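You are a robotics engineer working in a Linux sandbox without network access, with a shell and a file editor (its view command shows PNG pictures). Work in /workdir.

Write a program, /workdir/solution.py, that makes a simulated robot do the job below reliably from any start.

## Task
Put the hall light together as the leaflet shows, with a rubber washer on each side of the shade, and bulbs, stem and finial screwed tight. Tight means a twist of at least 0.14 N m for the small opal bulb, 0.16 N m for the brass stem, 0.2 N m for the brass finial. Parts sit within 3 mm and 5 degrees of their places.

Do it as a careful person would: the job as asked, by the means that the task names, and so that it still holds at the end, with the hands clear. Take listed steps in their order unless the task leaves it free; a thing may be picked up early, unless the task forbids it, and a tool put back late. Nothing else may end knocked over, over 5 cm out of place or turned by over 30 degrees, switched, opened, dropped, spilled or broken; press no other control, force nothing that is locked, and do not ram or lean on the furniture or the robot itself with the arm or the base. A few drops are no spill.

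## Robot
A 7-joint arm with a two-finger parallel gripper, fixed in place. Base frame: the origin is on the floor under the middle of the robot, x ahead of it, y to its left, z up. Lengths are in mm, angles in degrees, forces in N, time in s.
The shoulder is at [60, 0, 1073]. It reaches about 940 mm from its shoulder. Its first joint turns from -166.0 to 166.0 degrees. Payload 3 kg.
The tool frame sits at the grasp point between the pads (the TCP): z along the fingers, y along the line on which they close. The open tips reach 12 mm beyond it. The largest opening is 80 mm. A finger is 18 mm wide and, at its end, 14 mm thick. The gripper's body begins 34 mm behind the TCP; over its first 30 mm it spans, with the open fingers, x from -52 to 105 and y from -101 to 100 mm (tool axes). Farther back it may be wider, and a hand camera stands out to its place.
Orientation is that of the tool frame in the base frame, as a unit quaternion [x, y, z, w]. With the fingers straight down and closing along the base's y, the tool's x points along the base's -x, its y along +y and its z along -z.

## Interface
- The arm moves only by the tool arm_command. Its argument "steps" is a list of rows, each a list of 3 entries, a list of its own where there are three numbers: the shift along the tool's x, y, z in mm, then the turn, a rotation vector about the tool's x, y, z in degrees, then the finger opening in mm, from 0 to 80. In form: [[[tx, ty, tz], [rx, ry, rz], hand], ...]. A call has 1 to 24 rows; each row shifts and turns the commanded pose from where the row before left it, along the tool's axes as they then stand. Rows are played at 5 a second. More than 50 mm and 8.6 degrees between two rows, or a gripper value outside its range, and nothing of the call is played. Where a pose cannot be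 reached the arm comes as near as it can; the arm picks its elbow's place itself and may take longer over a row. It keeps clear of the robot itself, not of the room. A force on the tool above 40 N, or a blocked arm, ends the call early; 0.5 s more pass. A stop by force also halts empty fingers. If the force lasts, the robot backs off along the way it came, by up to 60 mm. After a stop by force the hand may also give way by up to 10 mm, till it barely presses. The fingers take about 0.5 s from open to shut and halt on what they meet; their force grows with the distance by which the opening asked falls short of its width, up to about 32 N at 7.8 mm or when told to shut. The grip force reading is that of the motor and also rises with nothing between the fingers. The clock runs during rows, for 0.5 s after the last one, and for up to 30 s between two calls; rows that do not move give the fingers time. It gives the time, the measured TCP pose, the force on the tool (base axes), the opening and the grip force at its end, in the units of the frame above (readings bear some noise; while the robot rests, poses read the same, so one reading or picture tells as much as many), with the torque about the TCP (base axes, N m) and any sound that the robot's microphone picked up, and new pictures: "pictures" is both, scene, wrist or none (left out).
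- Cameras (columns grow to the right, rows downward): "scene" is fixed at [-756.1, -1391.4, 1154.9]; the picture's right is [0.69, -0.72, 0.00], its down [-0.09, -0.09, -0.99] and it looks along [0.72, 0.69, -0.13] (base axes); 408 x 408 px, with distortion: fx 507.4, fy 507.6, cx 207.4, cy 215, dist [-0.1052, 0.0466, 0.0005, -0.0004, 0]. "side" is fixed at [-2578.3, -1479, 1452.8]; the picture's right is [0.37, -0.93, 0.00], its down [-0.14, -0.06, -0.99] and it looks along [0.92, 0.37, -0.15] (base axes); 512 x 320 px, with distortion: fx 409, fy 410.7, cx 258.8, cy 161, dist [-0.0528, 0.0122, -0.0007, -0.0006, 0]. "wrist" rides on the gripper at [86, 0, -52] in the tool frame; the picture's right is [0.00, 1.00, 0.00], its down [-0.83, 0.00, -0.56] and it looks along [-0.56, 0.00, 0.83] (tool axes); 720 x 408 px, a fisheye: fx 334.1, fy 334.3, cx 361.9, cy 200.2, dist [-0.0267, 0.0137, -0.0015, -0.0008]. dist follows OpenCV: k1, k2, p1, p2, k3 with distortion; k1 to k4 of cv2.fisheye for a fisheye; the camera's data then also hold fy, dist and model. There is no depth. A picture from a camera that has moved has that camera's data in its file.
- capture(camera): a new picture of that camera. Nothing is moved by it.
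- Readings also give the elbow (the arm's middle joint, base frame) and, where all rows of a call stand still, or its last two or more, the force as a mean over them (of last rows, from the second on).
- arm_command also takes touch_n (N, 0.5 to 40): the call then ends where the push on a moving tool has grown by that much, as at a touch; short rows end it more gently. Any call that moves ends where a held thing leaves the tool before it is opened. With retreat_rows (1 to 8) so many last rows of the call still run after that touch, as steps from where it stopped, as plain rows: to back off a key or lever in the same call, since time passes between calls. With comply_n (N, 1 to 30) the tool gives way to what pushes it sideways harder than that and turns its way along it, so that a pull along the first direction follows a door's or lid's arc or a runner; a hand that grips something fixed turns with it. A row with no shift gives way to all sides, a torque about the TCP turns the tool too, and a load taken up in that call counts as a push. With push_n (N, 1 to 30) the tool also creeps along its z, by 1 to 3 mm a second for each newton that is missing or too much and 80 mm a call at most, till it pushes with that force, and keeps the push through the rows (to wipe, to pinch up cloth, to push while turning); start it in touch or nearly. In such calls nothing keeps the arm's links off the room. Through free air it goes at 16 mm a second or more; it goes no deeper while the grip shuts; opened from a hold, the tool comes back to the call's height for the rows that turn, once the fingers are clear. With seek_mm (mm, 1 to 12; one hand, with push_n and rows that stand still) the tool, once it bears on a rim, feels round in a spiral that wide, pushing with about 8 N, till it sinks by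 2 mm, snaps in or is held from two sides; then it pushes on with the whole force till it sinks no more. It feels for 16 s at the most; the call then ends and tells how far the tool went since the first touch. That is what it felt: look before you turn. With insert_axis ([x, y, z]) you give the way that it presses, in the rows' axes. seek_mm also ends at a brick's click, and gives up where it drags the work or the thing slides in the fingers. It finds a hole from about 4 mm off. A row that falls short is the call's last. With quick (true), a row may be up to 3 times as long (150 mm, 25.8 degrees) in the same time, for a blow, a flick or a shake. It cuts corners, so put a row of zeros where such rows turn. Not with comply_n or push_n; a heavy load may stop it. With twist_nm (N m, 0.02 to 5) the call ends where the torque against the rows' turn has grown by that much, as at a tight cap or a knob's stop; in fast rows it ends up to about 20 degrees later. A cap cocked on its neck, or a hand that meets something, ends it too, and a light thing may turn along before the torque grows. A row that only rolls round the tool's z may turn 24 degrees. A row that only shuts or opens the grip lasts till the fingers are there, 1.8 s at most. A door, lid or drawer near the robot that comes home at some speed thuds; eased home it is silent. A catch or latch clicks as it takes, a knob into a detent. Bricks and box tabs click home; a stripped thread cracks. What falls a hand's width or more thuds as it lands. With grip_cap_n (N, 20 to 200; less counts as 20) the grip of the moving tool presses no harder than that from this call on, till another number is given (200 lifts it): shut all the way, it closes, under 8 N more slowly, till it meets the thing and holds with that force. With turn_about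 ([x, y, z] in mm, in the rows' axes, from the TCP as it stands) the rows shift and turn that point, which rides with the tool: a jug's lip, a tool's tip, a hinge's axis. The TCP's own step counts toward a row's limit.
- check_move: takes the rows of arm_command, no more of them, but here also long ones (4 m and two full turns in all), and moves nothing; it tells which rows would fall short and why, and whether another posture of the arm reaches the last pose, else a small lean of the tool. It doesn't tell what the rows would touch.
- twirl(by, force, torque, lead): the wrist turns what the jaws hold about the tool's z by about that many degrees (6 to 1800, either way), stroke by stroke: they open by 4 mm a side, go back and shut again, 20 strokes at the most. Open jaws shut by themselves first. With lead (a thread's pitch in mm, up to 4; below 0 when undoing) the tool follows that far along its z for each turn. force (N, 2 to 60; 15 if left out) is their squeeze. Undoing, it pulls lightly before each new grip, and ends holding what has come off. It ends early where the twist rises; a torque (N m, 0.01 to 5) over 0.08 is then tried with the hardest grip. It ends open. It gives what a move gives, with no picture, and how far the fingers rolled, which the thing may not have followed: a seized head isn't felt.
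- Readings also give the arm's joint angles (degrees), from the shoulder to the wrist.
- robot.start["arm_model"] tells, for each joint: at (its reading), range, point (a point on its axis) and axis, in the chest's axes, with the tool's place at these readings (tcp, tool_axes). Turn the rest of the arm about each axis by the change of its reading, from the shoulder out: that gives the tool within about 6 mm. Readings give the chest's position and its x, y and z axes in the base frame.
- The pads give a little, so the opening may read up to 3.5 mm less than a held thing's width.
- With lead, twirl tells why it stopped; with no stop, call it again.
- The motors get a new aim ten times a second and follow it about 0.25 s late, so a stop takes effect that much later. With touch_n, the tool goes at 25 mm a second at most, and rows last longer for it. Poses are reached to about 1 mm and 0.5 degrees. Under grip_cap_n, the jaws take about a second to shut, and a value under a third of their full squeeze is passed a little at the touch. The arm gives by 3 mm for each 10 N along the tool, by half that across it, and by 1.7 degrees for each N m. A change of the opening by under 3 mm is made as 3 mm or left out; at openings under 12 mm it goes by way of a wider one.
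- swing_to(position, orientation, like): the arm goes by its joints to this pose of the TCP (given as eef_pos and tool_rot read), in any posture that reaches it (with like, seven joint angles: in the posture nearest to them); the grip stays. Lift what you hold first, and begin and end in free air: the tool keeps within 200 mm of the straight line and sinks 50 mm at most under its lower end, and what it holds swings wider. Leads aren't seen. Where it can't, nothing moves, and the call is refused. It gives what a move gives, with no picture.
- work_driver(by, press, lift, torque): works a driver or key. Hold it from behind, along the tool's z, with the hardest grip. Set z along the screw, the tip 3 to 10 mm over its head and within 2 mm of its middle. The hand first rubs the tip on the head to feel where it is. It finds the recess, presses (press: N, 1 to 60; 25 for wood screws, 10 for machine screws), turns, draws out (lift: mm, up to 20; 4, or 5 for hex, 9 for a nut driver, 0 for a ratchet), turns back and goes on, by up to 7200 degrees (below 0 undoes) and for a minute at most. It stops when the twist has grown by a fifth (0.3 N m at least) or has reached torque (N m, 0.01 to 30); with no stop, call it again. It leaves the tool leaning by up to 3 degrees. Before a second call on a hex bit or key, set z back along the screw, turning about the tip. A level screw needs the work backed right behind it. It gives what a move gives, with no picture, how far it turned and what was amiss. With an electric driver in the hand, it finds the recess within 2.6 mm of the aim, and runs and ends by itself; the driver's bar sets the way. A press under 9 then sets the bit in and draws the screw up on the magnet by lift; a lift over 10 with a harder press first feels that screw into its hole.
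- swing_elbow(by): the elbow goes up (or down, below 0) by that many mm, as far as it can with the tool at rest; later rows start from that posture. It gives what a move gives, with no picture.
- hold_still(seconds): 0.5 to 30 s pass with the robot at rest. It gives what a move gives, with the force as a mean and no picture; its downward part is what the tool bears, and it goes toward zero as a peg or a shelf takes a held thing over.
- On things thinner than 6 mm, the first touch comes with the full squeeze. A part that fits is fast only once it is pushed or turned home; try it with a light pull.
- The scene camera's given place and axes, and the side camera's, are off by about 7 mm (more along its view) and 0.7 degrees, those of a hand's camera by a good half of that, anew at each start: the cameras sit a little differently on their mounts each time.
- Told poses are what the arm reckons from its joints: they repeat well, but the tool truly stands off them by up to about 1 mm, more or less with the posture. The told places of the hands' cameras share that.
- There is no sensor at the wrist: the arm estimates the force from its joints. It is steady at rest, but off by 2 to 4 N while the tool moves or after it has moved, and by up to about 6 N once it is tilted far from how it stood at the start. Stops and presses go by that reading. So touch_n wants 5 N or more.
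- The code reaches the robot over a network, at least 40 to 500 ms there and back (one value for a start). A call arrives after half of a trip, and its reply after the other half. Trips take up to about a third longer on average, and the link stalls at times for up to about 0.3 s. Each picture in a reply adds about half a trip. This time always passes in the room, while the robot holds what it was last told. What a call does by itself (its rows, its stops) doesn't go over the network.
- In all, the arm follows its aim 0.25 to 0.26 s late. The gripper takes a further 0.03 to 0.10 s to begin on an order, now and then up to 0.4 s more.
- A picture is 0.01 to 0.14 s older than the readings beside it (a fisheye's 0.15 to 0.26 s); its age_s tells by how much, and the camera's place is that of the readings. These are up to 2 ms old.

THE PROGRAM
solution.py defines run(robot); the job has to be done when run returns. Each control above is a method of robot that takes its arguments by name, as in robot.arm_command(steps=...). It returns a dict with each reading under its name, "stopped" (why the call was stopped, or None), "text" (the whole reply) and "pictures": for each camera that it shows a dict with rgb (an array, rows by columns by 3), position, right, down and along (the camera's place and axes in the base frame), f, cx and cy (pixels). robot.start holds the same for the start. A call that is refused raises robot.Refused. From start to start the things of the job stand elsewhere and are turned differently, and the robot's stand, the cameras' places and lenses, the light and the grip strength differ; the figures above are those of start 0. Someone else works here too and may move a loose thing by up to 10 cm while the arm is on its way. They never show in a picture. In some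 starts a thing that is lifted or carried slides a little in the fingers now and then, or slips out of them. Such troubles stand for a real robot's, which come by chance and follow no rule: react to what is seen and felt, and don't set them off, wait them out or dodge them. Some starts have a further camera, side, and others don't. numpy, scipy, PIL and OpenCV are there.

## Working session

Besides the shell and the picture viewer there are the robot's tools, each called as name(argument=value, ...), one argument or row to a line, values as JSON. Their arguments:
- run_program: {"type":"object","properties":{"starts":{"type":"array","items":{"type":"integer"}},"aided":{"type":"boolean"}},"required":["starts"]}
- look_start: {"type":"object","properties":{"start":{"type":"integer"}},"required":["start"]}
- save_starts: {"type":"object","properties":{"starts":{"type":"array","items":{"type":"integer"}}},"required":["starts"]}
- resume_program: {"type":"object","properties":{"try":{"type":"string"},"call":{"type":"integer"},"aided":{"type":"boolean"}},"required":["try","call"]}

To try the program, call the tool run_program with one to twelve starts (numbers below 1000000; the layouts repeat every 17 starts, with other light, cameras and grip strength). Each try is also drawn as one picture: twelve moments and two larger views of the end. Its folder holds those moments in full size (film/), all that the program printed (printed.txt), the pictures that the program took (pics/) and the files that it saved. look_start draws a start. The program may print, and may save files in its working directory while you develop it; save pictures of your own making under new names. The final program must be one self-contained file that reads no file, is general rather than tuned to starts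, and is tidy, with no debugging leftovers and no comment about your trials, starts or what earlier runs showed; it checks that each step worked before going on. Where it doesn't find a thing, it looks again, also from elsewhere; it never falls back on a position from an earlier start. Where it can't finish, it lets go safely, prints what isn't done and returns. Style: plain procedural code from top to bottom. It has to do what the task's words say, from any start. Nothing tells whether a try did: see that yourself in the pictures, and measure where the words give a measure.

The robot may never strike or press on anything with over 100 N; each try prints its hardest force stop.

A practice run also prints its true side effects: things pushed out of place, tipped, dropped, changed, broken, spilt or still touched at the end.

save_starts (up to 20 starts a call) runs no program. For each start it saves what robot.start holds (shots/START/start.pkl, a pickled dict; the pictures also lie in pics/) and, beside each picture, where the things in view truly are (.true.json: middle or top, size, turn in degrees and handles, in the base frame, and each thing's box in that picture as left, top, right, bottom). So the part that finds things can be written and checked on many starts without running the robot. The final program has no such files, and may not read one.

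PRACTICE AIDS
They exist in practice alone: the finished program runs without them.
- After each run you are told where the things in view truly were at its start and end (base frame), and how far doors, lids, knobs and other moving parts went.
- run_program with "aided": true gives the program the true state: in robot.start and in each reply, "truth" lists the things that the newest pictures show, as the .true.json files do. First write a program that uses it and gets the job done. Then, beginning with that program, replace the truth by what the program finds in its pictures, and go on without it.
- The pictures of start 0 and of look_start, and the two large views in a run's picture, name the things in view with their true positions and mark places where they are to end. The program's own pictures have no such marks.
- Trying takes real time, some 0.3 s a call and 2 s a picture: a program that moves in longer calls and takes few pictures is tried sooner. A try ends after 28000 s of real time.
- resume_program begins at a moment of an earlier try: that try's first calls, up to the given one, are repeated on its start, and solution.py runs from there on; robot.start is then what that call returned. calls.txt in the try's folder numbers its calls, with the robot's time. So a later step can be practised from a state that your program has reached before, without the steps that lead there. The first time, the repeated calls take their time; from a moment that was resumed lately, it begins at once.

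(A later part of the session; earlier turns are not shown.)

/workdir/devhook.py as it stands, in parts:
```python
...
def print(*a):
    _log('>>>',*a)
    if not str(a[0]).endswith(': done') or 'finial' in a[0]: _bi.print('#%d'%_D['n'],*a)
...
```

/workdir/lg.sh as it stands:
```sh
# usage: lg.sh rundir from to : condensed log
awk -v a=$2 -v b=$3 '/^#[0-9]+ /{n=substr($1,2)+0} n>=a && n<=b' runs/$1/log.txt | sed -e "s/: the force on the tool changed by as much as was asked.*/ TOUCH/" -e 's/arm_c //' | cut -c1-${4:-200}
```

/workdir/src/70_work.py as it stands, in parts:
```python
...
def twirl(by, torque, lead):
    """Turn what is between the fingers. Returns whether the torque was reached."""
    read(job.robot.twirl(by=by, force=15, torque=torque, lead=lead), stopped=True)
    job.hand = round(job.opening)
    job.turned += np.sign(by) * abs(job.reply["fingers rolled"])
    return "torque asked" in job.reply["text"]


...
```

run_program(
  starts=[1,3,6,8,9,10,11,12,14,15,16,21],
  aided=true,
)

```text
start 1: the program ran to its end; ended at 950 s after 259 calls; force stops 0; side effects: none; picture: runs/024_start1/film.png
truly, at the start (base frame, mm): rubber shade washer middle [560.0, 410.0, 762.0], turned -90.0 degrees; stepped glass shade middle [511.0, -47.0, 811.0], turned 150.0 degrees; rubber shade washer middle [560.0, 480.0, 762.0], turned -90.0 degrees; brass trim disc middle [660.0, 495.0, 765.0], turned -90.0 degrees; small opal bulb middle [404.0, 322.0, 771.0], turned -175.0 degrees; small opal bulb middle [510.0, 622.0, 772.0], turned -58.0 degrees; brass stem middle [400.0, 385.0, 758.0], turned 162.0 degrees; brass finial middle [662.0, 596.0, 768.0], turned -161.0 degrees; hall light board middle [560.0, 220.0, 763.0],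 turned -90.0 degrees; hall light pan middle [590.0, 220.0, 769.0], turned -90.0 degrees
truly, at the end (base frame, mm): stepped glass shade middle [590.0, 218.0, 819.0], turned 157.0 degrees; brass trim disc middle [589.0, 218.0, 887.0], turned -60.0 degrees; small opal bulb middle [589.0, 264.0, 804.0], turned -78.0 degrees; small opal bulb middle [589.0, 174.0, 804.0], turned -29.0 degrees; brass finial middle [589.0, 219.0, 909.0], turned -7.0 degrees; hall light pan middle [589.0, 219.0, 769.0], turned -90.0 degrees; hall light board middle [560.0, 220.0, 763.0], turned -90.0 degrees; hall light leaflet middle [881.0, 141.0, 873.0], turned -90.0 degrees
#258 finial: done

start 3: the program ran to its end; ended at 1013 s after 251 calls; force stops 0; side effects: none; picture: runs/024_start3/film.png
truly, at the start (base frame, mm): rubber shade washer middle [560.0, 410.0, 762.0], turned -90.0 degrees; stepped glass shade middle [521.0, -87.0, 811.0], turned -155.0 degrees; rubber shade washer middle [560.0, 480.0, 762.0], turned -90.0 degrees; brass trim disc middle [660.0, 495.0, 765.0], turned -90.0 degrees; small opal bulb middle [383.0, 406.0, 769.0], turned -150.0 degrees; small opal bulb middle [513.0, 582.0, 772.0], turned 43.0 degrees; brass stem middle [644.0, 372.0, 764.0], turned -88.0 degrees; brass finial middle [536.0, 675.0, 751.0], turned -170.0 degrees; hall light board middle [560.0, 220.0, 763.0], turned -90.0 degrees; hall light pan middle [590.0, 220.0, 769.0], turned -90.0 degrees
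truly, at the end (base frame, mm): stepped glass shade middle [590.0, 219.0, 819.0], turned -155.0 degrees; brass trim disc middle [589.0, 219.0, 887.0], turned 143.0 degrees; small opal bulb middle [588.0, 174.0, 804.0], turned 11.0 degrees; small opal bulb middle [589.0, 264.0, 804.0], turned -68.0 degrees; brass finial middle [589.0, 219.0, 909.0], turned 172.0 degrees; hall light pan middle [589.0, 219.0, 769.0], turned -90.0 degrees; hall light board middle [560.0, 220.0, 763.0], turned -90.0 degrees; hall light leaflet middle [858.0, 195.0, 873.0], turned -91.0 degrees
#250 finial: done

start 6: the program ran to its end; ended at 914 s after 226 calls; force stops 0; side effects: none; picture: runs/024_start6/film.png
truly, at the start (base frame, mm): rubber shade washer middle [610.0, 410.0, 762.0], turned -90.0 degrees; stepped glass shade middle [621.0, -73.0, 811.0], turned 143.0 degrees; rubber shade washer middle [610.0, 480.0, 762.0], turned -90.0 degrees; brass trim disc middle [710.0, 495.0, 765.0], turned -90.0 degrees; small opal bulb middle [459.0, 257.0, 771.0], turned 166.0 degrees; small opal bulb middle [675.0, 622.0, 772.0], turned -103.0 degrees; brass stem middle [542.0, 424.0, 764.0], turned 66.0 degrees; brass finial middle [616.0, 526.0, 768.0], turned -170.0 degrees; hall light board middle [610.0, 220.0, 763.0], turned -90.0 degrees; hall light pan middle [640.0, 220.0, 769.0], turned -90.0 degrees
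truly, at the end (base frame, mm): stepped glass shade middle [639.0, 220.0, 819.0], turned 140.0 degrees; brass trim disc middle [640.0, 221.0, 887.0], turned -93.0 degrees; small opal bulb middle [639.0, 265.0, 804.0], turned -81.0 degrees; small opal bulb middle [640.0, 175.0, 804.0], turned -79.0 degrees; brass finial middle [639.0, 220.0, 909.0], turned 144.0 degrees; hall light pan middle [639.0, 220.0, 769.0], turned -90.0 degrees; hall light board middle [610.0, 220.0, 763.0], turned -90.0 degrees; hall light leaflet middle [898.0, 153.0, 873.0], turned -90.0 degrees
#225 finial: done

start 8: the program ran to its end; ended at 885 s after 254 calls; force stops 0; side effects: none; picture: runs/024_start8/film.png
truly, at the start (base frame, mm): rubber shade washer middle [510.0, 560.0, 762.0], turned -90.0 degrees; stepped glass shade middle [519.0, 52.0, 811.0], turned -81.0 degrees; rubber shade washer middle [510.0, 630.0, 762.0], turned -90.0 degrees; brass trim disc middle [610.0, 645.0, 765.0], turned -90.0 degrees; small opal bulb middle [410.0, 560.0, 792.0], turned -90.0 degrees; small opal bulb middle [406.0, 707.0, 773.0], turned 46.0 degrees; brass stem middle [575.0, 572.0, 764.0], turned 108.0 degrees; brass finial middle [467.0, 709.0, 768.0], turned -26.0 degrees
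truly, at the end (base frame, mm): stepped glass shade middle [539.0, 371.0, 819.0], turned -80.0 degrees; brass trim disc middle [539.0, 370.0, 887.0], turned -120.0 degrees; small opal bulb middle [540.0, 325.0, 804.0], turned -129.0 degrees; small opal bulb middle [540.0, 415.0, 804.0], turned 88.0 degrees; brass stem middle [540.0, 370.0, 833.0], turned 90.0 degrees; brass finial middle [540.0, 370.0, 909.0], turned -75.0 degrees; hall light pan middle [540.0, 370.0, 769.0], turned -90.0 degrees; hall light board middle [510.0, 370.0, 763.0], turned -90.0 degrees; hall light leaflet middle [824.0, 402.0, 873.0], turned -83.0 degrees
truly, parts that move: white move-in carton left bottom flap turns from 90 (shut) to 0 (open) degrees: 0 at the start, 0 to 0 on the way, 0 at the end; white move-in carton left wall turns from 90 (shut) to 0 (open) degrees: 2 at the start, 2 to 2 on the way, 2 at the end; white move-in carton front top flap turns from 90 (shut) to 0 (open) degrees: 0 at the start, 0 to 0 on the way, 0 at the end; white move-in carton left top flap turns from 90 (shut) to 0 (open) degrees: 0 at the start, 0 to 0 on the way, 0 at the end
#253 finial: done

start 9: the program ran to its end; ended at 1103 s after 379 calls; force stops 0; side effects: none; picture: runs/024_start9/film.png
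truly, at the start (base frame, mm): rubber shade washer middle [610.0, 510.0, 762.0], turned -90.0 degrees; stepped glass shade middle [623.0, -35.0, 811.0], turned -78.0 degrees; rubber shade washer middle [610.0, 580.0, 762.0], turned -90.0 degrees; brass trim disc middle [710.0, 595.0, 765.0], turned -90.0 degrees; small opal bulb middle [469.0, 423.0, 772.0], turned -24.0 degrees; small opal bulb middle [474.0, 671.0, 772.0], turned 140.0 degrees; brass stem middle [555.0, 515.0, 764.0], turned -179.0 degrees; brass finial middle [549.0, 589.0, 768.0], turned -151.0 degrees; hall light board middle [610.0, 320.0, 763.0], turned -90.0 degrees; hall light pan middle [640.0, 320.0, 769.0], turned -90.0 degrees
truly, at the end (base frame, mm): stepped glass shade middle [640.0, 319.0, 819.0], turned -83.0 degrees; brass trim disc middle [639.0, 320.0, 887.0], turned 43.0 degrees; small opal bulb middle [639.0, 275.0, 804.0], turned -66.0 degrees; brass finial middle [639.0, 320.0, 909.0], turned -168.0 degrees; hall light pan middle [639.0, 320.0, 769.0], turned -90.0 degrees; hall light board middle [610.0, 320.0, 763.0], turned -90.0 degrees; hall light leaflet middle [947.0, 330.0, 873.0], turned -96.0 degrees
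#199 stem: the stem does not go into its place
#378 finial: done

start 10: the program ran to its end; ended at 1057 s after 258 calls; force stops 0; side effects: none; picture: runs/024_start10/film.png
truly, at the start (base frame, mm): rubber shade washer middle [510.0, 510.0, 762.0], turned -90.0 degrees; stepped glass shade middle [570.0, 40.0, 811.0], turned -109.0 degrees; rubber shade washer middle [510.0, 580.0, 762.0], turned -90.0 degrees; brass trim disc middle [610.0, 595.0, 765.0], turned -90.0 degrees; small opal bulb middle [383.0, 457.0, 773.0], turned 50.0 degrees; small opal bulb middle [413.0, 646.0, 772.0], turned -89.0 degrees; brass stem middle [371.0, 355.0, 763.0], turned -166.0 degrees; brass finial middle [593.0, 651.0, 768.0], turned -151.0 degrees
truly, at the end (base frame, mm): stepped glass shade middle [540.0, 318.0, 819.0], turned -111.0 degrees; brass trim disc middle [541.0, 318.0, 887.0], turned -139.0 degrees; small opal bulb middle [540.0, 363.0, 804.0], turned 81.0 degrees; small opal bulb middle [540.0, 273.0, 804.0], turned -50.0 degrees; brass stem middle [540.0, 318.0, 833.0], turned -49.0 degrees; brass finial middle [540.0, 318.0, 909.0], turned -137.0 degrees; hall light pan middle [540.0, 318.0, 769.0], turned -90.0 degrees; hall light board middle [510.0, 320.0, 763.0], turned -90.0 degrees; hall light leaflet middle [844.0, 358.0, 873.0], turned -97.0 degrees
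truly, parts that move: white move-in carton left bottom flap turns from 90 (shut) to 0 (open) degrees: 0 at the start, 0 to 0 on the way, 0 at the end; white move-in carton left wall turns from 90 (shut) to 0 (open) degrees: 2 at the start, 2 to 2 on the way, 2 at the end; white move-in carton front top flap turns from 90 (shut) to 0 (open) degrees: 0 at the start, 0 to 0 on the way, 0 at the end; white move-in carton left top flap turns from 90 (shut) to 0 (open) degrees: 0 at the start, 0 to 0 on the way, 0 at the end
#212 finial: the arm was stopped on its way (stopped in row 4: the held thing left the tool; the commanded pose is now the measured one)
#257 finial: done

start 11: the program ran to its end; ended at 938 s after 268 calls; force stops 0; side effects: none; picture: runs/024_start11/film.png
truly, at the start (base frame, mm): rubber shade washer middle [610.0, 510.0, 762.0], turned -90.0 degrees; stepped glass shade middle [676.0, 54.0, 811.0], turned -172.0 degrees; rubber shade washer middle [610.0, 580.0, 762.0], turned -90.0 degrees; brass trim disc middle [710.0, 595.0, 765.0], turned -90.0 degrees; small opal bulb middle [459.0, 465.0, 773.0], turned -98.0 degrees; small opal bulb middle [510.0, 595.0, 792.0], turned -90.0 degrees; brass stem middle [694.0, 478.0, 764.0], turned -66.0 degrees; brass finial middle [515.0, 664.0, 768.0], turned 124.0 degrees
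truly, at the end (base frame, mm): stepped glass shade middle [641.0, 321.0, 819.0], turned -167.0 degrees; brass trim disc middle [640.0, 321.0, 887.0], turned 51.0 degrees; small opal bulb middle [640.0, 366.0, 804.0], turned -49.0 degrees; small opal bulb middle [640.0, 276.0, 804.0], turned -149.0 degrees; brass finial middle [640.0, 321.0, 909.0], turned 86.0 degrees; hall light pan middle [640.0, 321.0, 769.0], turned -90.0 degrees; hall light board middle [610.0, 320.0, 763.0], turned -90.0 degrees; hall light leaflet middle [915.0, 285.0, 873.0], turned -89.0 degrees
#267 finial: done

start 12: the program ran to its end; ended at 1005 s after 251 calls; force stops 0; side effects: none; picture: runs/024_start12/film.png
truly, at the start (base frame, mm): rubber shade washer middle [510.0, 410.0, 762.0], turned -90.0 degrees; stepped glass shade middle [552.0, -93.0, 811.0], turned -29.0 degrees; rubber shade washer middle [510.0, 480.0, 762.0], turned -90.0 degrees; brass trim disc middle [610.0, 495.0, 765.0], turned -90.0 degrees; small opal bulb middle [376.0, 204.0, 772.0], turned 80.0 degrees; small opal bulb middle [567.0, 682.0, 760.0], turned 59.0 degrees; brass stem middle [357.0, 317.0, 761.0], turned 143.0 degrees; brass finial middle [406.0, 563.0, 768.0], turned -46.0 degrees; hall light board middle [510.0, 220.0, 763.0], turned -90.0 degrees; hall light pan middle [540.0, 220.0, 769.0], turned -90.0 degrees
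truly, at the end (base frame, mm): stepped glass shade middle [541.0, 219.0, 819.0], turned -21.0 degrees; brass trim disc middle [541.0, 220.0, 887.0], turned 141.0 degrees; small opal bulb middle [541.0, 264.0, 804.0], turned 79.0 degrees; small opal bulb middle [541.0, 174.0, 804.0], turned 100.0 degrees; brass finial middle [541.0, 219.0, 909.0], turned -91.0 degrees; hall light pan middle [541.0, 219.0, 769.0], turned -90.0 degrees; hall light board middle [510.0, 220.0, 763.0], turned -90.0 degrees; hall light leaflet middle [841.0, 189.0, 873.0], turned -100.0 degrees
#250 finial: done

start 14: the program ran to its end; ended at 955 s after 239 calls; force stops 0; side effects: none; picture: runs/024_start14/film.png
truly, at the start (base frame, mm): rubber shade washer middle [651.0, -71.0, 762.0], turned -135.0 degrees; stepped glass shade middle [301.0, -450.0, 811.0], turned 81.0 degrees; rubber shade washer middle [700.0, -21.0, 762.0], turned -135.0 degrees; brass trim disc middle [781.0, -81.0, 765.0], turned -135.0 degrees; small opal bulb middle [500.0, -4.0, 772.0], turned -31.0 degrees; small opal bulb middle [640.0, 60.0, 792.0], turned -135.0 degrees; brass stem middle [459.0, -36.0, 758.0], turned 67.0 degrees; brass finial middle [819.0, 81.0, 768.0], turned -38.0 degrees; hall light pan middle [537.0, -226.0, 769.0], turned -135.0 degrees; hall light board middle [516.0, -205.0, 763.0], turned -135.0 degrees
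truly, at the end (base frame, mm): stepped glass shade middle [536.0, -227.0, 819.0], turned 80.0 degrees; brass trim disc middle [536.0, -226.0, 887.0], turned -114.0 degrees; small opal bulb middle [504.0, -258.0, 804.0], turned -108.0 degrees; small opal bulb middle [568.0, -194.0, 804.0], turned 57.0 degrees; brass stem middle [536.0, -226.0, 833.0], turned -25.0 degrees; brass finial middle [536.0, -226.0, 909.0], turned -45.0 degrees; hall light pan middle [536.0, -226.0, 769.0], turned -135.0 degrees; hall light board middle [516.0, -205.0, 763.0], turned -135.0 degrees; hall light leaflet middle [777.0, -415.0, 873.0], turned -130.0 degrees
truly, parts that move: white move-in carton left wall turns from 90 (shut) to 0 (open) degrees: 2 at the start, 2 to 2 on the way, 2 at the end; white move-in carton left top flap turns from 90 (shut) to 0 (open) degrees: 0 at the start, 0 to 0 on the way, 0 at the end
#238 finial: done

start 15: the program ran to its end; ended at 909 s after 247 calls; force stops 1, the hardest at 40 N; side effects: none; picture: runs/024_start15/film.png
truly, at the start (base frame, mm): rubber shade washer middle [510.0, 510.0, 762.0], turned -90.0 degrees; stepped glass shade middle [517.0, -21.0, 811.0], turned -21.0 degrees; rubber shade washer middle [510.0, 580.0, 762.0], turned -90.0 degrees; brass trim disc middle [610.0, 595.0, 765.0], turned -90.0 degrees; small opal bulb middle [379.0, 384.0, 772.0], turned -51.0 degrees; small opal bulb middle [489.0, 749.0, 768.0], turned 126.0 degrees; brass stem middle [336.0, 504.0, 756.0], turned -143.0 degrees; brass finial middle [420.0, 708.0, 768.0], turned 33.0 degrees; hall light board middle [510.0, 320.0, 763.0], turned -90.0 degrees; hall light pan middle [540.0, 320.0,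 769.0], turned -90.0 degrees
truly, at the end (base frame, mm): stepped glass shade middle [539.0, 322.0, 819.0], turned -24.0 degrees; brass trim disc middle [539.0, 321.0, 887.0], turned -90.0 degrees; small opal bulb middle [540.0, 276.0, 804.0], turned -57.0 degrees; small opal bulb middle [539.0, 366.0, 804.0], turned -24.0 degrees; brass finial middle [540.0, 321.0, 908.0], turned -28.0 degrees; hall light pan middle [540.0, 321.0, 769.0], turned -90.0 degrees; hall light board middle [510.0, 320.0, 763.0], turned -90.0 degrees; hall light leaflet middle [820.0, 295.0, 873.0], turned -91.0 degrees
#246 finial: done

start 16: the program ran to its end; ended at 1009 s after 261 calls; force stops 0; side effects: none; picture: runs/024_start16/film.png
truly, at the start (base frame, mm): rubber shade washer middle [510.0, 460.0, 762.0], turned -90.0 degrees; stepped glass shade middle [572.0, -40.0, 811.0], turned 85.0 degrees; rubber shade washer middle [510.0, 530.0, 762.0], turned -90.0 degrees; brass trim disc middle [610.0, 545.0, 765.0], turned -90.0 degrees; small opal bulb middle [363.0, 379.0, 772.0], turned -66.0 degrees; small opal bulb middle [404.0, 635.0, 772.0], turned 178.0 degrees; brass stem middle [439.0, 452.0, 764.0], turned -55.0 degrees; brass finial middle [506.0, 714.0, 756.0], turned -23.0 degrees
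truly, at the end (base frame, mm): stepped glass shade middle [539.0, 271.0, 819.0], turned 88.0 degrees; brass trim disc middle [539.0, 271.0, 887.0], turned 142.0 degrees; small opal bulb middle [539.0, 316.0, 804.0], turned -61.0 degrees; small opal bulb middle [540.0, 226.0, 804.0], turned -59.0 degrees; brass stem middle [540.0, 271.0, 833.0], turned -35.0 degrees; brass finial middle [540.0, 271.0, 909.0], turned -119.0 degrees; hall light pan middle [540.0, 271.0, 769.0], turned -90.0 degrees; hall light board middle [510.0, 270.0, 763.0], turned -90.0 degrees; hall light leaflet middle [820.0, 277.0, 873.0], turned -86.0 degrees
#196 finial: there is no way to grip the finial where it is
#217 finial: there is no way to grip the finial where it is
#260 finial: done

start 21: the program ran to its end; ended at 1144 s after 310 calls; force stops 0; side effects: none; picture: runs/024_start21/film.png
truly, at the start (base frame, mm): rubber shade washer middle [510.0, 410.0, 762.0], turned -90.0 degrees; stepped glass shade middle [518.0, -67.0, 811.0], turned -56.0 degrees; rubber shade washer middle [510.0, 480.0, 762.0], turned -90.0 degrees; brass trim disc middle [610.0, 495.0, 765.0], turned -90.0 degrees; small opal bulb middle [370.0, 340.0, 772.0], turned 113.0 degrees; small opal bulb middle [478.0, 578.0, 772.0], turned 87.0 degrees; brass stem middle [441.0, 384.0, 764.0], turned 165.0 degrees; brass finial middle [564.0, 551.0, 768.0], turned -109.0 degrees; hall light pan middle [540.0, 220.0, 769.0], turned -90.0 degrees; hall light board middle [510.0, 220.0, 763.0], turned -90.0 degrees
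truly, at the end (base frame, mm): stepped glass shade middle [539.0, 221.0, 819.0], turned -57.0 degrees; brass trim disc middle [539.0, 219.0, 887.0], turned 135.0 degrees; small opal bulb middle [539.0, 175.0, 804.0], turned -30.0 degrees; small opal bulb middle [540.0, 265.0, 804.0], turned 54.0 degrees; brass finial middle [540.0, 220.0, 909.0], turned -115.0 degrees; hall light pan middle [540.0, 220.0, 769.0], turned -90.0 degrees; hall light board middle [510.0, 220.0, 763.0], turned -90.0 degrees; hall light leaflet middle [828.0, 204.0, 873.0], turned -86.0 degrees
#274 finial: the finial turns without getting tight
#285 finial: the finial turns without getting tight
#296 finial: the finial turns without getting tight
#307 finial: the finial turns without getting tight
#307 Stopped: the finial could not be fitted. Not done: finial.
```

```bash
cd /workdir; grep -n "=== step" runs/024_start21/log.txt; sh lg.sh 024_start21 250 290 260 | grep -v fit_held | grep -v picture; grep twirl runs/024_start21/log.txt | sed 's/F \[.*J/J/' | cut -c1-300
```

```text
35:=== step left bulb at call 26 real 61
80:=== step right bulb at call 54 real 263
144:=== step stem at call 91 real 476
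275:=== step lower washer at call 157 real 745
311:=== step shade at call 178 real 797
364:=== step upper washer at call 206 real 869
399:=== step trim disc at call 226 real 918
434:=== step finial at call 246 real 964
    find_parts finial [563.  552.4 768. ] t2 ERR [-1.   1.4 -0. ] t2
    plan_grasp [563.4 552.5 765.5] tilt 0 grip (6, 38) fits True
#251 738s 6 h 38.0 [564.0, 552.5, 810.6] tilt 0 F [-1.1, 3.4, -0.6] op 38.5 J [61, 57, -19, 72, 20, 54, 38] 
#253 742s 17 8 h 38.0 [563.6, 552.0, 765.6] tilt 0 F [-0.7, 2.2, 0.0] op 38.5 J [60, 62, -18, 70, 20, 51, 38] 
    lower False 
#254 744s 2 h 0.0 [563.5, 552.1, 765.7] tilt 0 F [-0.8, 2.5, -0.1] op 24.7 J [60, 62, -18, 70, 20, 51, 38] 
    pick local mid [-0.3  0.   7.9] ax [  0.1  -0.  -57.3] finial [563.8 552.1 767.8] t0 ERR [-0.2  1.1 -0.2] t0
#256 748s 16 h 0.0 [535.9, 221.6, 935.2] tilt 0 F [-1.0, 2.6, -1.1] op 24.7 J [56, 8, -31, 132, 6, 42, 20] 
    follow_held local mid [-0.3  0.   7.9] ax [  0.1  -0.  -57.3] finial [536.2 221.6 937.3] t0 ERR [0.2 0.6 2.3] t0
    fit_pan [538.2 222.  752. ] yaw 0.7 q 0.70
#258 750s 6 6 h 0.0 [538.3, 222.5, 921.0] tilt 0 F [0.2, 3.4, -0.4] op 24.7 J [55, 11, -30, 131, 8, 40, 19] 
    lower False foot [  0.4   0.5 155.1]
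#259 752s 6 6 h 0.0 [538.8, 221.4, 918.3] tilt 0 F [0.1, 2.2, -0.8] op 24.7 J [59, 11, -34, 131, 10, 40, 18] ['stopped in row 4 TOUCH
    lower True foot [  0.9  -0.6 152.4]
#260 753s 4 h 0.0 [537.8, 221.6, 924.6] tilt 0 F [1.5, 2.3, -2.9] op 24.7 J [59, 10, -34, 131, 9, 40, 19] 
    follow_held local mid [1.  0.  9.6] ax [  2.4   3.8 -57.1] finial [536.4 222.3 925. ] t4 ERR [-1.6  1.3  1. ] t4
#262 755s 3 8 h 0.0 [537.6, 221.9, 924.1] tilt 5 F [-0.7, 2.8, -1.1] op 24.7 J [56, 11, -32, 131, 16, 42, 13] 
#263 756s 2 6 h 0.0 [539.6, 221.3, 923.4] tilt 5 F [0.0, 4.2, 0.5] op 24.7 J [56, 11, -32, 130, 16, 42, 12] 
    lower False foot [ -0.1   0.  155.9]
#264 758s 6 6 h 0.0 [540.2, 220.5, 914.9] tilt 5 F [1.1, 3.7, 0.7] op 24.7 J [56, 12, -32, 130, 17, 41, 12] ['stopped in row 5 TOUCH
    lower True foot [  0.5  -0.8 147.4]
#265 758s 2 h 38.0 [539.8, 221.2, 915.0] tilt 5 F [-0.3, 1.9, -0.3] op 37.7 J [56, 12, -32, 130, 17, 41, 12] 
#266 760s 3 h 38.0 [539.6, 220.5, 960.8] tilt 5 F [1.4, 3.4, -1.3] op 37.7 J [56, 6, -33, 129, 11, 47, 16] 
#267 765s 20 h 44.0 [538.7, 222.2, 961.9] tilt 0 F [-1.2, 1.0, -1.0] op 43.7 J [48, 5, -23, 130, 3, 45, -92] 
    seen_at 144.9 q 0.71 ev 0.65 finial [538.3 222.9 912.9] t1 ERR [-1.7  2.9 -1.1] t1
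#269 769s 18 8 h 44.0 [538.5, 221.7, 913.0] tilt 0 F [0.7, 2.0, 1.2] op 43.7 J [51, 11, -26, 132, 8, 38, -95] 
    lower False 
#270 833s twirl 1080.0 15 0.35 1.0 h  [538.7, 221.6, 909.8] tilt 1 F [0.5, 0.8, 0.0] op 41.6 J [58, 13, -33, 131, 11, 39, 82] ['fingers rolled: 1080.0', 'strokes: 7']
#271 895s twirl 1080.0 15 0.35 1.0 h  [539.1, 221.3, 906.5] tilt 1 F [0.5, 1.3, -0.7] op 41.6 J [87, 24, -62, 129, 31, 45, 119] ['fingers rolled: 950.0', 'strokes: 6']
#272 936s twirl 400.0 15 0.35 1.0 h  [539.0, 221.2, 906.1] tilt 2 F [0.8, 1.3, 0.7] op 41.6 J [53, 13, -28, 130, 9, 40, -6] ['fingers rolled: 400.0', 'strokes: 4']
#273 971s twirl 360.0 15 0.35 1.0 h  [539.0, 221.1, 906.0] tilt 2 F [-0.3, 1.9, -1.8] op 41.6 J [52, 13, -27, 130, 10, 40, -7] ['fingers rolled: 360.0', 'strokes: 4']
#274 1005s twirl 360.0 15 0.35 1.0 h  [538.7, 221.8, 906.2] tilt 1 F [-0.4, 2.2, -1.1] op 41.6 J [52, 13, -27, 130, 10, 40, -6] ['fingers rolled: 360.0', 'strokes: 4']
>>> finial: the finial turns without getting tight
#275 1006s 2 h 49.6 [538.7, 221.8, 906.2] tilt 1 F [-0.5, 2.2, -1.3] op 49.7 J [52, 13, -27, 130, 10, 40, -6] 
#276 1007s 3 h 49.6 [538.8, 221.0, 950.2] tilt 1 F [-0.8, 1.3, -1.5] op 49.7 J [53, 7, -28, 129, 5, 46, -3] 
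#277 1009s swing h  [538.8, 221.8, 950.6] tilt 2 F [0.0, 3.4, -1.9] op 49.7 J [30, 7, -6, 129, 1, 46, 0] 
#278 1011s 6 h 80.0 [541.4, 223.7, 969.3] tilt 0 F [-0.1, 2.3, 0.6] op 79.6 J [30, 5, -5, 129, 0, 47, -9] 
#280 1016s 20 h 80.0 [535.1, 223.6, 969.3] tilt 0 F [-2.2, 2.2, -1.6] op 79.6 J [24, 4, 1, 130, 0, 46, -123] 
    seen_at 140.5 q 0.64 ev 0.60 finial [538.1 221.5 908.5] t2 ERR [-1.9  1.5 -0.5] t2
    fit_pan [538.6 221.1 752. ] yaw 0.7 q 0.76
#282 1019s 9 h 44.0 [538.6, 221.0, 957.6] tilt 0 F [-1.2, 2.5, 1.2] op 43.7 J [25, 5, 0, 130, 0, 45, -90] 
    seen_at 140.0 q 0.63 ev 0.62 finial [539.2 221.5 908. ] t1 ERR [-0.8  1.5 -1. ] t1
#284 1024s 18 8 h 44.0 [539.0, 221.1, 906.2] tilt 0 F [-0.3, 1.1, -1.2] op 43.7 J [21, 11, 4, 132, -1, 38, -90] 
    lower False 
#285 1048s twirl 360.0 15 0.35 1.0 h  [538.5, 222.1, 906.1] tilt 0 F [-1.6, 1.0, -0.2] op 41.6 J [29, 11, -4, 132, 1, 38, 89] ['fingers rolled: 360.0', 'strokes: 3']
>>> finial: the finial turns without getting tight
#286 1049s 2 h 49.6 [538.5, 222.1, 906.0] tilt 0 F [-1.5, 1.0, -0.2] op 49.7 J [29, 11, -4, 132, 1, 38, 89] 
#287 1050s 3 h 49.6 [538.3, 222.2, 950.9] tilt 0 F [-1.0, 2.4, -0.3] op 49.7 J [29, 6, -4, 130, 0, 44, 89] 
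#288 1053s 8 h 80.0 [541.3, 219.0, 968.9] tilt 0 F [-0.4, 0.0, -0.4] op 79.6 J [27, 4, -2, 129, 0, 46, 60] 
#290 1059s 24 h 80.0 [536.8, 219.7, 968.6] tilt 0 F [1.6, 2.5, 0.0] op 79.6 J [19, 4, 6, 130, -1, 46, -110] 
#46 163s twirl 1080.0 15 0.28 3.6 h  [537.5, 266.9, 819.6] tilt 0 J [51, 26, -20, 127, 18, 29, 78] ['fingers rolled: 1080.0', 'strokes: 7']
#47 176s twirl 405.0 15 0.28 3.6 h  [538.0, 266.9, 819.6] tilt 0 J [52, 26, -21, 127, 19, 30, 85] ['fingers rolled: 2.0', 'strokes: 2', 'stopped: the twist at the wrist rose to the torque asked for']
#83 315s twirl 1080.0 15 0.28 3.6 h  [539.0, 177.4, 822.2] tilt 0 J [44, 22, -21, 135, 17, 26, 79] ['fingers rolled: 1080.0', 'strokes: 7']
#84 327s twirl 405.0 15 0.28 3.6 h  [538.9, 177.4, 822.2] tilt 0 J [44, 22, -22, 135, 18, 26, 82] ['fingers rolled: 2.0', 'strokes: 2', 'stopped: the twist at the wrist rose to the torque asked for']
#150 498s twirl 1080.0 15 0.3 1.0 h  [538.9, 221.1, 872.9] tilt 0 J [55, 17, -29, 132, 15, 34, 81] ['fingers rolled: 1080.0', 'strokes: 7']
#151 533s twirl 864.0000000000002 15 0.3 1.0 h  [539.2, 220.8, 871.9] tilt 1 J [50, 17, -25, 132, 12, 33, 39] ['fingers rolled: 362.0', 'strokes: 4', 'stopped: the twist at the wrist rose to the torque asked for']
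#270 833s twirl 1080.0 15 0.35 1.0 h  [538.7, 221.6, 909.8] tilt 1 J [58, 13, -33, 131, 11, 39, 82] ['fingers rolled: 1080.0', 'strokes: 7']
#271 895s twirl 1080.0 15 0.35 1.0 h  [539.1, 221.3, 906.5] tilt 1 J [87, 24, -62, 129, 31, 45, 119] ['fingers rolled: 950.0', 'strokes: 6']
#272 936s twirl 400.0 15 0.35 1.0 h  [539.0, 221.2, 906.1] tilt 2 J [53, 13, -28, 130, 9, 40, -6] ['fingers rolled: 400.0', 'strokes: 4']
#273 971s twirl 360.0 15 0.35 1.0 h  [539.0, 221.1, 906.0] tilt 2 J [52, 13, -27, 130, 10, 40, -7] ['fingers rolled: 360.0', 'strokes: 4']
#274 1005s twirl 360.0 15 0.35 1.0 h  [538.7, 221.8, 906.2] tilt 1 J [52, 13, -27, 130, 10, 40, -6] ['fingers rolled: 360.0', 'strokes: 4']
#285 1048s twirl 360.0 15 0.35 1.0 h  [538.5, 222.1, 906.1] tilt 0 J [29, 11, -4, 132, 1, 38, 89] ['fingers rolled: 360.0', 'strokes: 3']
#296 1094s twirl 360.0 15 0.35 1.0 h  [538.9, 220.5, 907.0] tilt 0 J [27, 11, -3, 132, 1, 38, 89] ['fingers rolled: 360.0', 'strokes: 3']
#307 1140s twirl 360.0 15 0.35 1.0 h  [539.0, 220.7, 907.1] tilt 0 J [28, 11, -3, 132, 0, 38, 90] ['fingers rolled: 360.0', 'strokes: 3']
```

```bash
cd /workdir; cp solution.py solution_dev.bak; head -5 runs/024_start21/calls.txt; sed -n 268,274p runs/024_start21/calls.txt | cut -c1-200; grep -h twirl runs/024_start*/log.txt | grep " 0.35 " | sed 's/h  \[.*J \[[^]]*\]//' | cut -c1-150 | awk '{printf "%s | ", $0} /stopped/{print ""}' | sed "s/'stopped: the twist at the wrist rose to the torque asked for'/STOP/; s/fingers rolled/r/g; s/15 0.35 1.0//g; s/twirl//g"
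cat > solution.py <<'E'
import numpy as np
def run(robot):
    def show(tag,r): print(tag,r['time_s'],r['eef_pos'],'T',r['ft_torque'],'F',r['wrist_force'],'op',r['opening'],'g',r['grasp_force'],'J7',r['joint angles'][6],r['stopped'])
    r=robot.start; show('start',r)
    r=robot.arm_command(steps=[[[0,0,0],[0,0,-20],42]]*9); show('back',r)
    r=robot.arm_command(steps=[[[0,0,0],[0,0,0],0]]*3); show('shut',r)
    for i in range(16):
        r=robot.arm_command(steps=[[[0,0,0],[0,0,2.5],0]]*4); show(i,r)
    r=robot.arm_command(steps=[[[0,0,0],[0,0,0],42]]*3); show('open',r)
    for t in (0.24,0.28,0.32,0.35):
        r=robot.twirl(by=200,force=15,torque=t,lead=1.0); show(t,r); print(r['text'].split('\n')[-3:])
E
```

```text
1 2.1 s arm_command
2 2.2 s capture
3 5.3 s arm_command
4 5.5 s capture
5 8.2 s arm_command
268 764.7 s capture
269 769.0 s arm_command
270 833.3 s twirl
271 895.4 s twirl
272 936.4 s twirl
273 970.6 s twirl
274 1004.7 s twirl
#251 854s  1080.0   ['r: 1080.0', 'strokes: 7'] | #252 915s  1080.0   ['r: 940.0', 'strokes: 6'] | #253 939s  410.0   ['r: 142.0', 'strokes: 3', STOP] | 
#249 894s  1080.0   ['r: 1080.0', 'strokes: 7'] | #250 962s  1080.0   ['r: 1080.0', 'strokes: 7'] | #251 1001s  360.0   ['r: 360.0', 'strokes: 4'] | #252 1046s  360.0   ['r: 268.0', 'strokes: 5', STOP] | 
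#260 833s  1080.0   ['r: 1080.0', 'strokes: 7'] | #261 895s  1080.0   ['r: 940.0', 'strokes: 6'] | #262 928s  410.0   ['r: 142.0', 'strokes: 4', STOP] | 
#241 894s  1080.0   ['r: 1080.0', 'strokes: 7'] | #242 958s  1080.0   ['r: 950.0', 'strokes: 6'] | #243 985s  400.0   ['r: 140.0', 'strokes: 3', STOP] | 
#230 848s  1080.0   ['r: 1080.0', 'strokes: 7'] | #231 909s  1080.0   ['r: 950.0', 'strokes: 6'] | #232 941s  400.0   ['r: 121.0', 'strokes: 4', STOP] | 
#239 805s  1080.0   ['stops so far: 1, the hardest at 40 N', 'r: 1080.0', 'strokes: 7'] | #240 874s  1080.0   ['stops so far: 1, the hardest at 40 N', 'r: 887.0', 'strokes: 7'] | #241 899s  463.0   ['stops so far: 1, the hardest at 40 N', 'r: 170.0', 'strokes: 3', 'stopped: the twist at the wrist ro | 
#252 892s  1080.0   ['r: 1080.0', 'strokes: 7'] | #253 954s  1080.0   ['r: 910.0', 'strokes: 6'] | #254 996s  440.0   ['r: 208.0', 'strokes: 5', STOP] | 
#270 833s  1080.0   ['r: 1080.0', 'strokes: 7'] | #271 895s  1080.0   ['r: 950.0', 'strokes: 6'] | #272 936s  400.0   ['r: 400.0', 'strokes: 4'] | #273 971s  360.0   ['r: 360.0', 'strokes: 4'] | #274 1005s  360.0   ['r: 360.0', 'strokes: 4'] | #285 1048s  360.0   ['r: 360.0', 'strokes: 3'] | #296 1094s  360.0   ['r: 360.0', 'strokes: 3'] | #307 1140s  360.0   ['r: 360.0', 'strokes: 3'] | #243 904s  1080.0   ['r: 1080.0', 'strokes: 7'] | #244 965s  1080.0   ['r: 940.0', 'strokes: 6'] | #245 1001s  410.0   ['r: 235.0', 'strokes: 4', STOP] | 
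#217 814s  1080.0   ['r: 1080.0', 'strokes: 7'] | #218 874s  1080.0   ['r: 940.0', 'strokes: 6'] | #219 899s  410.0   ['r: 150.0', 'strokes: 3', STOP] | 
#246 782s  1080.0   ['r: 1080.0', 'strokes: 7'] | #247 842s  1080.0   ['r: 940.0', 'strokes: 6'] | #248 874s  410.0   ['r: 142.0', 'strokes: 4', STOP] | 
#370 1002s  1080.0   ['r: 1080.0', 'strokes: 7'] | #371 1062s  1080.0   ['r: 940.0', 'strokes: 6'] | #372 1088s  410.0   ['r: 149.0', 'strokes: 3', STOP] | 
```

resume_program(
  try="024_start21",
  call=271,
)

```text
start 21: the program ran to its end; ended at 1008 s after 23 calls; force stops 0; side effects: none; picture: runs/025_start21/film.png
truly, at the start (base frame, mm): rubber shade washer middle [510.0, 410.0, 762.0], turned -90.0 degrees; stepped glass shade middle [518.0, -67.0, 811.0], turned -56.0 degrees; rubber shade washer middle [510.0, 480.0, 762.0], turned -90.0 degrees; brass trim disc middle [610.0, 495.0, 765.0], turned -90.0 degrees; small opal bulb middle [370.0, 340.0, 772.0], turned 113.0 degrees; small opal bulb middle [478.0, 578.0, 772.0], turned 87.0 degrees; brass stem middle [441.0, 384.0, 764.0], turned 165.0 degrees; brass finial middle [564.0, 551.0, 768.0], turned -109.0 degrees; hall light pan middle [540.0, 220.0, 769.0], turned -90.0 degrees; hall light board middle [510.0, 220.0, 763.0], turned -90.0 degrees
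truly, at the end (base frame, mm): stepped glass shade middle [539.0, 221.0, 819.0], turned -57.0 degrees; brass trim disc middle [540.0, 219.0, 887.0], turned 134.0 degrees; small opal bulb middle [540.0, 175.0, 804.0], turned -30.0 degrees; small opal bulb middle [540.0, 265.0, 804.0], turned 54.0 degrees; brass finial middle [540.0, 220.0, 909.0], turned -118.0 degrees; hall light pan middle [540.0, 220.0, 769.0], turned -90.0 degrees; hall light board middle [510.0, 220.0, 763.0], turned -90.0 degrees; hall light leaflet middle [828.0, 204.0, 873.0], turned -86.0 degrees
-0.27, 0.01, 0.03] F [0.4, 3.1, 0.5] op 26.5 g 28.6 J7 -29.2 None
2 903.5 [539.3, 221.3, 906.5] T [-0.47, -0.25, 0.03] F [-0.5, 3.0, 1.0] op 26.5 g 29.0 J7 -19.3 None
3 905.0 [539.4, 221.1, 906.5] T [-0.3, 0.07, -0.09] F [1.1, 3.0, -0.7] op 26.5 g 29.4 J7 -10.1 None
4 906.5 [539.4, 221.1, 906.5] T [-0.45, 0.03, 0.08] F [1.3, 2.0, 0.3] op 26.5 g 28.6 J7 -0.3 None
5 908.0 [539.4, 221.1, 906.5] T [-0.48, -0.26, 0.15] F [-1.3, 4.2, 0.8] op 26.5 g 29.2 J7 9.3 None
6 909.4 [539.4, 220.9, 906.5] T [-0.38, -0.1, -0.07] F [-1.4, 3.2, 2.1] op 26.5 g 28.9 J7 18.1 None
7 910.9 [539.3, 221.0, 906.5] T [-0.23, -0.2, 0.03] F [-0.6, 2.5, -0.8] op 26.5 g 28.7 J7 27.6 None
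8 912.3 [539.4, 221.0, 906.4] T [-0.26, -0.07, 0.01] F [0.9, 1.4, -0.5] op 26.5 g 28.7 J7 37.4 None
9 913.7 [539.3, 220.8, 906.4] T [-0.29, -0.05, -0.07] F [0.1, 3.3, -0.7] op 26.5 g 29.2 J7 46.6 None
10 915.1 [539.3, 220.8, 906.3] T [-0.23, -0.02, 0.17] F [-0.4, 3.1, -1.7] op 26.5 g 28.5 J7 54.9 None
11 916.5 [539.2, 220.8, 906.3] T [-0.12, 0.03, 0.26] F [-0.1, 0.8, 0.0] op 26.5 g 28.7 J7 64.1 None
12 918.0 [539.3, 220.7, 906.3] T [-0.05, -0.62, 0.13] F [-2.7, 1.2, -0.5] op 26.5 g 29.5 J7 73.8 None
13 919.4 [539.2, 220.9, 906.4] T [-0.12, -0.13, -0.1] F [-0.1, 0.8, 1.0] op 26.0 g 29.0 J7 82.9 None
14 920.8 [539.1, 220.9, 906.4] T [-0.22, -0.05, 0.06] F [-1.2, 1.5, -1.0] op 24.7 g 28.8 J7 91.6 None
15 922.3 [539.0, 221.0, 906.4] T [-0.33, -0.11, 0.36] F [-0.6, 2.8, 0.2] op 24.7 g 29.0 J7 100.2 None
open 923.7 [539.1, 220.9, 906.4] T [-0.46, -0.24, 0.11] F [-1.2, 3.4, -0.1] op 41.6 g 0.0 J7 100.7 None
0.24 943.2 [539.1, 221.0, 906.0] T [0.02, -0.3, 0.12] F [-1.8, 0.7, -1.8] op 38.7 g 0.0 J7 -64.8 the twist at the wrist rose to the torque asked for
['fingers rolled: 1.0', 'strokes: 2', 'stopped: the twist at the wrist rose to the torque asked for']
0.28 961.8 [539.1, 220.9, 905.9] T [-0.04, -0.03, 0.13] F [-0.3, 0.1, 0.1] op 38.5 g 0.0 J7 118.6 None
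['chest axes: [[1.0, 0.0, 0.0], [0.0, 1.0, 0.0], [0.0, 0.0, 1.0]]', 'fingers rolled: 200.0', 'strokes: 3']
0.32 987.2 [539.2, 220.9, 905.8] T [-0.18, 0.1, 0.18] F [0.7, 0.6, 0.2] op 41.6 g 0.0 J7 26.2 the twist at the wrist rose to the torque asked for
['fingers rolled: 133.0', 'strokes: 3', 'stopped: the twist at the wrist rose to the torque asked for']
0.35 1007.9 [537.4, 221.1, 905.7] T [-0.28, -0.25, 0.08] F [-0.8, 2.1, -0.6] op 39.5 g 0.0 J7 50.4 None
['chest axes: [[1.0, 0.0, 0.0], [0.0, 1.0, 0.0], [0.0, 0.0, 1.0]]', 'fingers rolled: 200.0', 'strokes: 3']
```

```bash
cd /workdir; cp solution_dev.bak solution.py; grep -n "=== step" runs/024_start9/log.txt; sh lg.sh 024_start9 66 112 190 | grep -v "picture" | cut -c1-190; sh lg.sh 024_start9 113 225 190 | grep -E "lower True|>>>|plan_grasp|pick|twirl" | cut -c1-130
```

```text
37:=== step left bulb at call 28 real 56
78:=== step right bulb at call 52 real 245
119:=== step stem at call 76 real 411
459:=== step lower washer at call 245 real 901
494:=== step shade at call 265 real 946
529:=== step upper washer at call 285 real 1006
563:=== step trim disc at call 304 real 1056
599:=== step finial at call 325 real 1113
#66 213s 2 h 58.0 [639.6, 275.0, 832.5] tilt 37 F [1.3, 1.2, 2.4] op 58.0 J [-18, 44, 40, 110, 20, 33, -104] 
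#67 214s 3 h 58.0 [639.1, 275.0, 877.6] tilt 38 F [1.0, 0.5, -0.7] op 58.0 J [-20, 39, 42, 111, 21, 36, -102] 
#68 218s 10 h 64.0 [640.1, 275.9, 882.2] tilt 0 F [0.5, 1.5, 2.3] op 64.0 J [7, 31, 20, 106, -14, 45, -81] 
    seen_at 24.8 q 0.71 ev 0.46 bulb [639.1 275.4 815.8] t1 ERR [0.1 0.4 0.8] t1
#70 222s 18 8 h 64.0 [639.0, 276.2, 830.4] tilt 0 F [0.6, 1.2, 1.2] op 64.0 J [8, 37, 19, 106, -17, 40, -80] 
    lower False 
#71 297s twirl 1080.0 15 0.28 3.6 h  [639.5, 275.9, 820.3] tilt 1 F [0.6, 0.2, -0.2] op 71.0 J [26, 36, 0, 106, -2, 38, 32] ['fingers rolled: 1036.0', 'strokes: 8', 'stopped: the twist at th
#72 299s 4 h 71.0 [639.2, 275.7, 880.3] tilt 1 F [-0.5, 1.5, -0.1] op 71.0 J [26, 30, 0, 106, -2, 44, 32] 
#73 301s 5 h 80.0 [643.2, 274.6, 890.4] tilt 0 F [0.3, -0.1, 1.0] op 80.0 J [26, 29, 0, 106, 0, 45, 37] 
#75 306s 20 h 80.0 [638.6, 279.1, 890.4] tilt 0 F [1.0, 1.0, 1.8] op 80.0 J [8, 30, 20, 106, -14, 46, -69] 
    seen_at 14.5 q 0.67 ev 0.56 bulb [638.6 273.9 805.5] t3 ERR [-0.4 -1.1  1.5] t3
    fit_pan [639.2 319.3 751.1] yaw 0.4 q 0.77
>>> right bulb: done
=== step stem at call 76 real 411
#77 310s 12 h 80.0 [563.2, 546.2, 836.2] tilt 0 F [-0.1, -0.5, 0.8] op 80.0 J [34, 53, 19, 75, -19, 55, -46] 
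#79 315s 20 h 80.0 [562.3, 541.8, 836.3] tilt 0 F [1.4, 1.2, 0.5] op 80.0 J [21, 58, 37, 76, -37, 59, -153] 
    find_parts stem [555.  514.4 762.7] t84 ERR [ 0.  -0.6 -1.3] t-0
    plan_grasp [565.9 545.7 774.7] tilt 15 grip (102, 41) fits True
#81 322s 24 h 41.0 [565.6, 545.7, 819.6] tilt 15 F [-0.7, 0.4, 2.1] op 41.0 J [44, 68, 11, 47, -16, 81, -17] 
#83 327s 17 8 h 41.0 [566.3, 545.4, 775.5] tilt 15 F [0.0, 0.6, 2.0] op 41.0 J [44, 73, 10, 43, -16, 79, -17] 
    lower False 
#84 328s 2 h 0.0 [566.3, 545.4, 775.3] tilt 15 F [-0.2, 0.5, 2.1] op 28.4 J [44, 73, 10, 43, -16, 79, -17] 
    fit_held mid [-0.4 -0.1  9.3] ax [-54.4  -0.3 -18.1] q 0.89
    pick local mid [-0.1  0.   9.8] ax [-53.5  -0.  -20.5] stem [555.4 514.  762.6] t84 ERR [ 0.4 -0.  -1.4] t-0
#86 334s 20 h 0.0 [643.4, 311.9, 957.2] tilt 69 F [0.2, 0.7, 0.8] op 28.4 J [-24, 53, 49, 89, 30, 73, -117] 
    fit_held mid [-0.1  0.2  9.7] ax [-53.7  -0.4 -19.9] q 0.88
    fit_held mid [-0.8  0.2  8.8] ax [-53.6  -0.4 -20.2] q 0.91
    follow_held local mid [ 0.2  0.2 10.1] ax [-52.8  -0.4 -22.3] stem [637.9 320.6 922.4] t2 ERR [-1.1  2.6 -0.6] t1
#88 336s 6 h 0.0 [647.0, 308.4, 896.6] tilt 69 F [0.6, 0.0, -0.2] op 28.4 J [-22, 60, 46, 87, 28, 71, -121] 
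    fit_held mid [-0.2  0.3  9.7] ax [-53.5  -0.5 -20.6] q 0.86
    fit_held mid [-0.7  0.3  8.9] ax [-53.2  -0.5 -21.4] q 0.88
    follow_held local mid [ 0.2  0.2 10.1] ax [-52.8  -0.4 -22.3] stem [641.5 317.3 861.8] t2 ERR [-1.5  2.3 -1.2] t2
    fit_pan [639.3 319.4 751.1] yaw 0.4 q 0.72
#90 339s 6 6 h 0.0 [646.1, 308.2, 881.9] tilt 69 F [1.7, 2.4, 0.0] op 28.4 J [-21, 61, 46, 86, 28, 70, -121] 
    lower False foot [-0.1 -0.2 25.1]
#91 340s 7 6 h 0.0 [646.2, 309.1, 878.9] tilt 69 F [0.4, -0.5, 1.2] op 28.4 J [-21, 61, 46, 86, 28, 70, -122] ['stopped in row 5 TOUCH
    lower True foot [-0.2  0.7 22.1]
#92 342s 4 h 0.0 [646.0, 309.2, 884.1] tilt 69 F [0.9, 0.5, 0.0] op 28.4 J [-21, 61, 46, 86, 28, 70, -121] 
    fit_held mid [-0.1  0.3  9.7] ax [-53.2  -0.5 -21.2] q 0.85
    fit_held mid [-0.4  0.3  9.4] ax [-52.2  -0.4 -23.6] q 0.94
    follow_held local mid [-0.1  0.3  9.8] ax [-51.1  -0.4 -25.9] stem [639.4 319.7 849.9] t6 ERR [-2.6  3.7 -0.1] t6
#94 344s 3 8 h 0.0 [645.7, 309.1, 885.4] tilt 63 F [0.8, 2.3, -0.3] op 28.4 J [-20, 57, 45, 89, 26, 67, -120] 
#95 345s 3 6 h 0.0 [644.1, 311.5, 881.5] tilt 63 F [-0.1, 0.2, 0.2] op 28.4 J [-20, 57, 45, 89, 26, 66, -120] 
    lower False foot [ 0.3 -0.3 24.1]
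#96 346s 6 6 h 0.0 [644.1, 312.1, 879.3] tilt 63 F [1.7, -0.3, 2.0] op 28.4 J [-20, 58, 45, 89, 26, 66, -120] ['stopped in row 4 TOUCH
    lower True foot [ 0.3  0.3 21.9]
#97 348s 4 h 0.0 [643.9, 312.7, 885.1] tilt 63 F [0.9, 0.3, -0.1] op 28.4 J [-20, 57, 45, 89, 26, 66, -120] 
    fit_held mid [-0.5  0.4  9.3] ax [-52.3  -0.3 -23.5] q 0.96
    fit_held mid [-0.5  0.4  9.3] ax [-52.3  -0.3 -23.5] q 0.96
    follow_held local mid [-0.1  0.3  9.8] ax [-51.1  -0.4 -25.9] stem [639.3 320.2 849.8] t0 ERR [-2.7  4.2 -0.2] t-6
#99 349s 2 6 h 0.0 [644.6, 310.2, 882.3] tilt 63 F [-0.5, 0.3, 0.1] op 28.4 J [-20, 57, 45, 89, 26, 67, -120] 
    lower False foot [ 0.8 -1.6 24.9]
#100 351s 6 6 h 0.0 [645.3, 309.6, 867.5] tilt 63 F [2.0, -0.4, -1.9] op 28.4 J [-20, 59, 44, 88, 25, 66, -121] 
    lower False foot [ 1.3 -2.5 10.1]
#101 353s 6 h 0.0 [644.8, 309.7, 885.6] tilt 63 F [1.2, 0.3, 0.3] op 28.4 J [-20, 57, 45, 89, 26, 67, -120] 
    fit_held mid [-0.3  0.4  9.4] ax [-52.4  -0.3 -23.2] q 0.94
    fit_held mid [-0.3  0.4  9.4] ax [-52.4  -0.3 -23.2] q 0.94
    follow_held local mid [-0.1  0.3  9.8] ax [-51.1  -0.4 -25.9] stem [640.2 317.2 850.3] t0 ERR [-2.8  4.2 -0.7] t-7
#103 355s 4 6 h 0.0 [642.6, 313.4, 881.9] tilt 63 F [0.6, -1.2, 1.7] op 28.4 J [-20, 57, 45, 89, 26, 66, -120] 
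    lower False foot [-1.2  1.6 24.5]
#104 357s 6 6 h 0.0 [643.3, 313.6, 879.4] tilt 63 F [0.9, 0.5, 0.3] op 28.4 J [-20, 58, 45, 89, 26, 66, -120] ['stopped in row 5 TOUCH
    lower True foot [-0.6  1.6 22. ]
#105 358s 4 h 0.0 [643.4, 313.6, 885.0] tilt 63 F [1.4, 1.5, -1.0] op 28.4 J [-20, 57, 45, 89, 26, 66, -120] 
    fit_held mid [-0.4  0.3  9.3] ax [-52.2  -0.2 -23.6] q 0.94
    fit_held mid [-0.4  0.3  9.3] ax [-52.2  -0.2 -23.6] q 0.94
    follow_held local mid [-0.1  0.3  9.8] ax [-51.1  -0.4 -25.9] stem [638.8 321.1 849.7] t0 ERR [-2.2  4.1 -1.3] t-7
#107 360s 3 6 h 0.0 [642.2, 309.9, 882.6] tilt 63 F [1.7, 0.7, -0.9] op 28.4 J [-20, 57, 45, 90, 26, 66, -120] 
    lower False foot [-1.6 -1.9 25.2]
#108 362s 7 6 h 0.0 [644.2, 310.2, 867.3] tilt 63 F [1.8, -1.1, 1.4] op 28.4 J [-20, 59, 44, 89, 25, 66, -121] 
    lower False foot [ 0.6 -1.7  9.9]
#109 364s 6 h 0.0 [643.9, 310.4, 885.0] tilt 63 F [1.2, 0.3, -0.2] op 28.4 J [-20, 57, 45, 89, 26, 66, -120] 
    fit_held mid [-0.3  0.3  9.5] ax [-52.5  -0.1 -23. ] q 0.94
    fit_held mid [-0.3  0.3  9.5] ax [-52.5  -0.1 -23. ] q 0.94
    follow_held local mid [-0.1  0.3  9.8] ax [-51.1  -0.4 -25.9] stem [639.3 317.9 849.7] t0 ERR [-2.7  4.9 -0.3] t-7
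#111 366s 2 6 h 0.0 [645.7, 311.2, 882.7] tilt 63 F [1.1, -0.6, 0.0] op 28.4 J [-20, 58, 45, 89, 26, 67, -120] 
    lower False foot [ 1.9 -0.6 25.3]
#112 368s 7 6 h 0.0 [645.5, 312.2, 867.1] tilt 63 F [1.3, -0.5, -0.2] op 28.4 J [-20, 59, 44, 88, 25, 66, -121] 
    lower False foot [1.7 0.4 9.7]
    lower True foot [-2.1  0.8 21.8]
    lower True foot [ 1.4  1.6 21.7]
    lower True foot [-1.4  3.1 21.8]
    lower True foot [-2.7  1.4 21.7]
    lower True foot [-0.3  2.4 21.7]
    lower True foot [ 2.7  2.2 22. ]
    lower True foot [-3.2  2.7 21.9]
    lower True foot [-0.3  4.7 21.6]
    lower True foot [-3.3 -0.2 22.7]
    lower True foot [ 1.5  2.4 22. ]
    lower True foot [ 3.7 -4.6 23. ]
    lower True foot [-2.1  4.3 21.6]
>>> stem: the stem does not go into its place
    lower True foot [ -53.9 -236.5    3.3]
    plan_grasp [534.3 169.8 768. ] tilt 40 grip (102, 41) fits True
```

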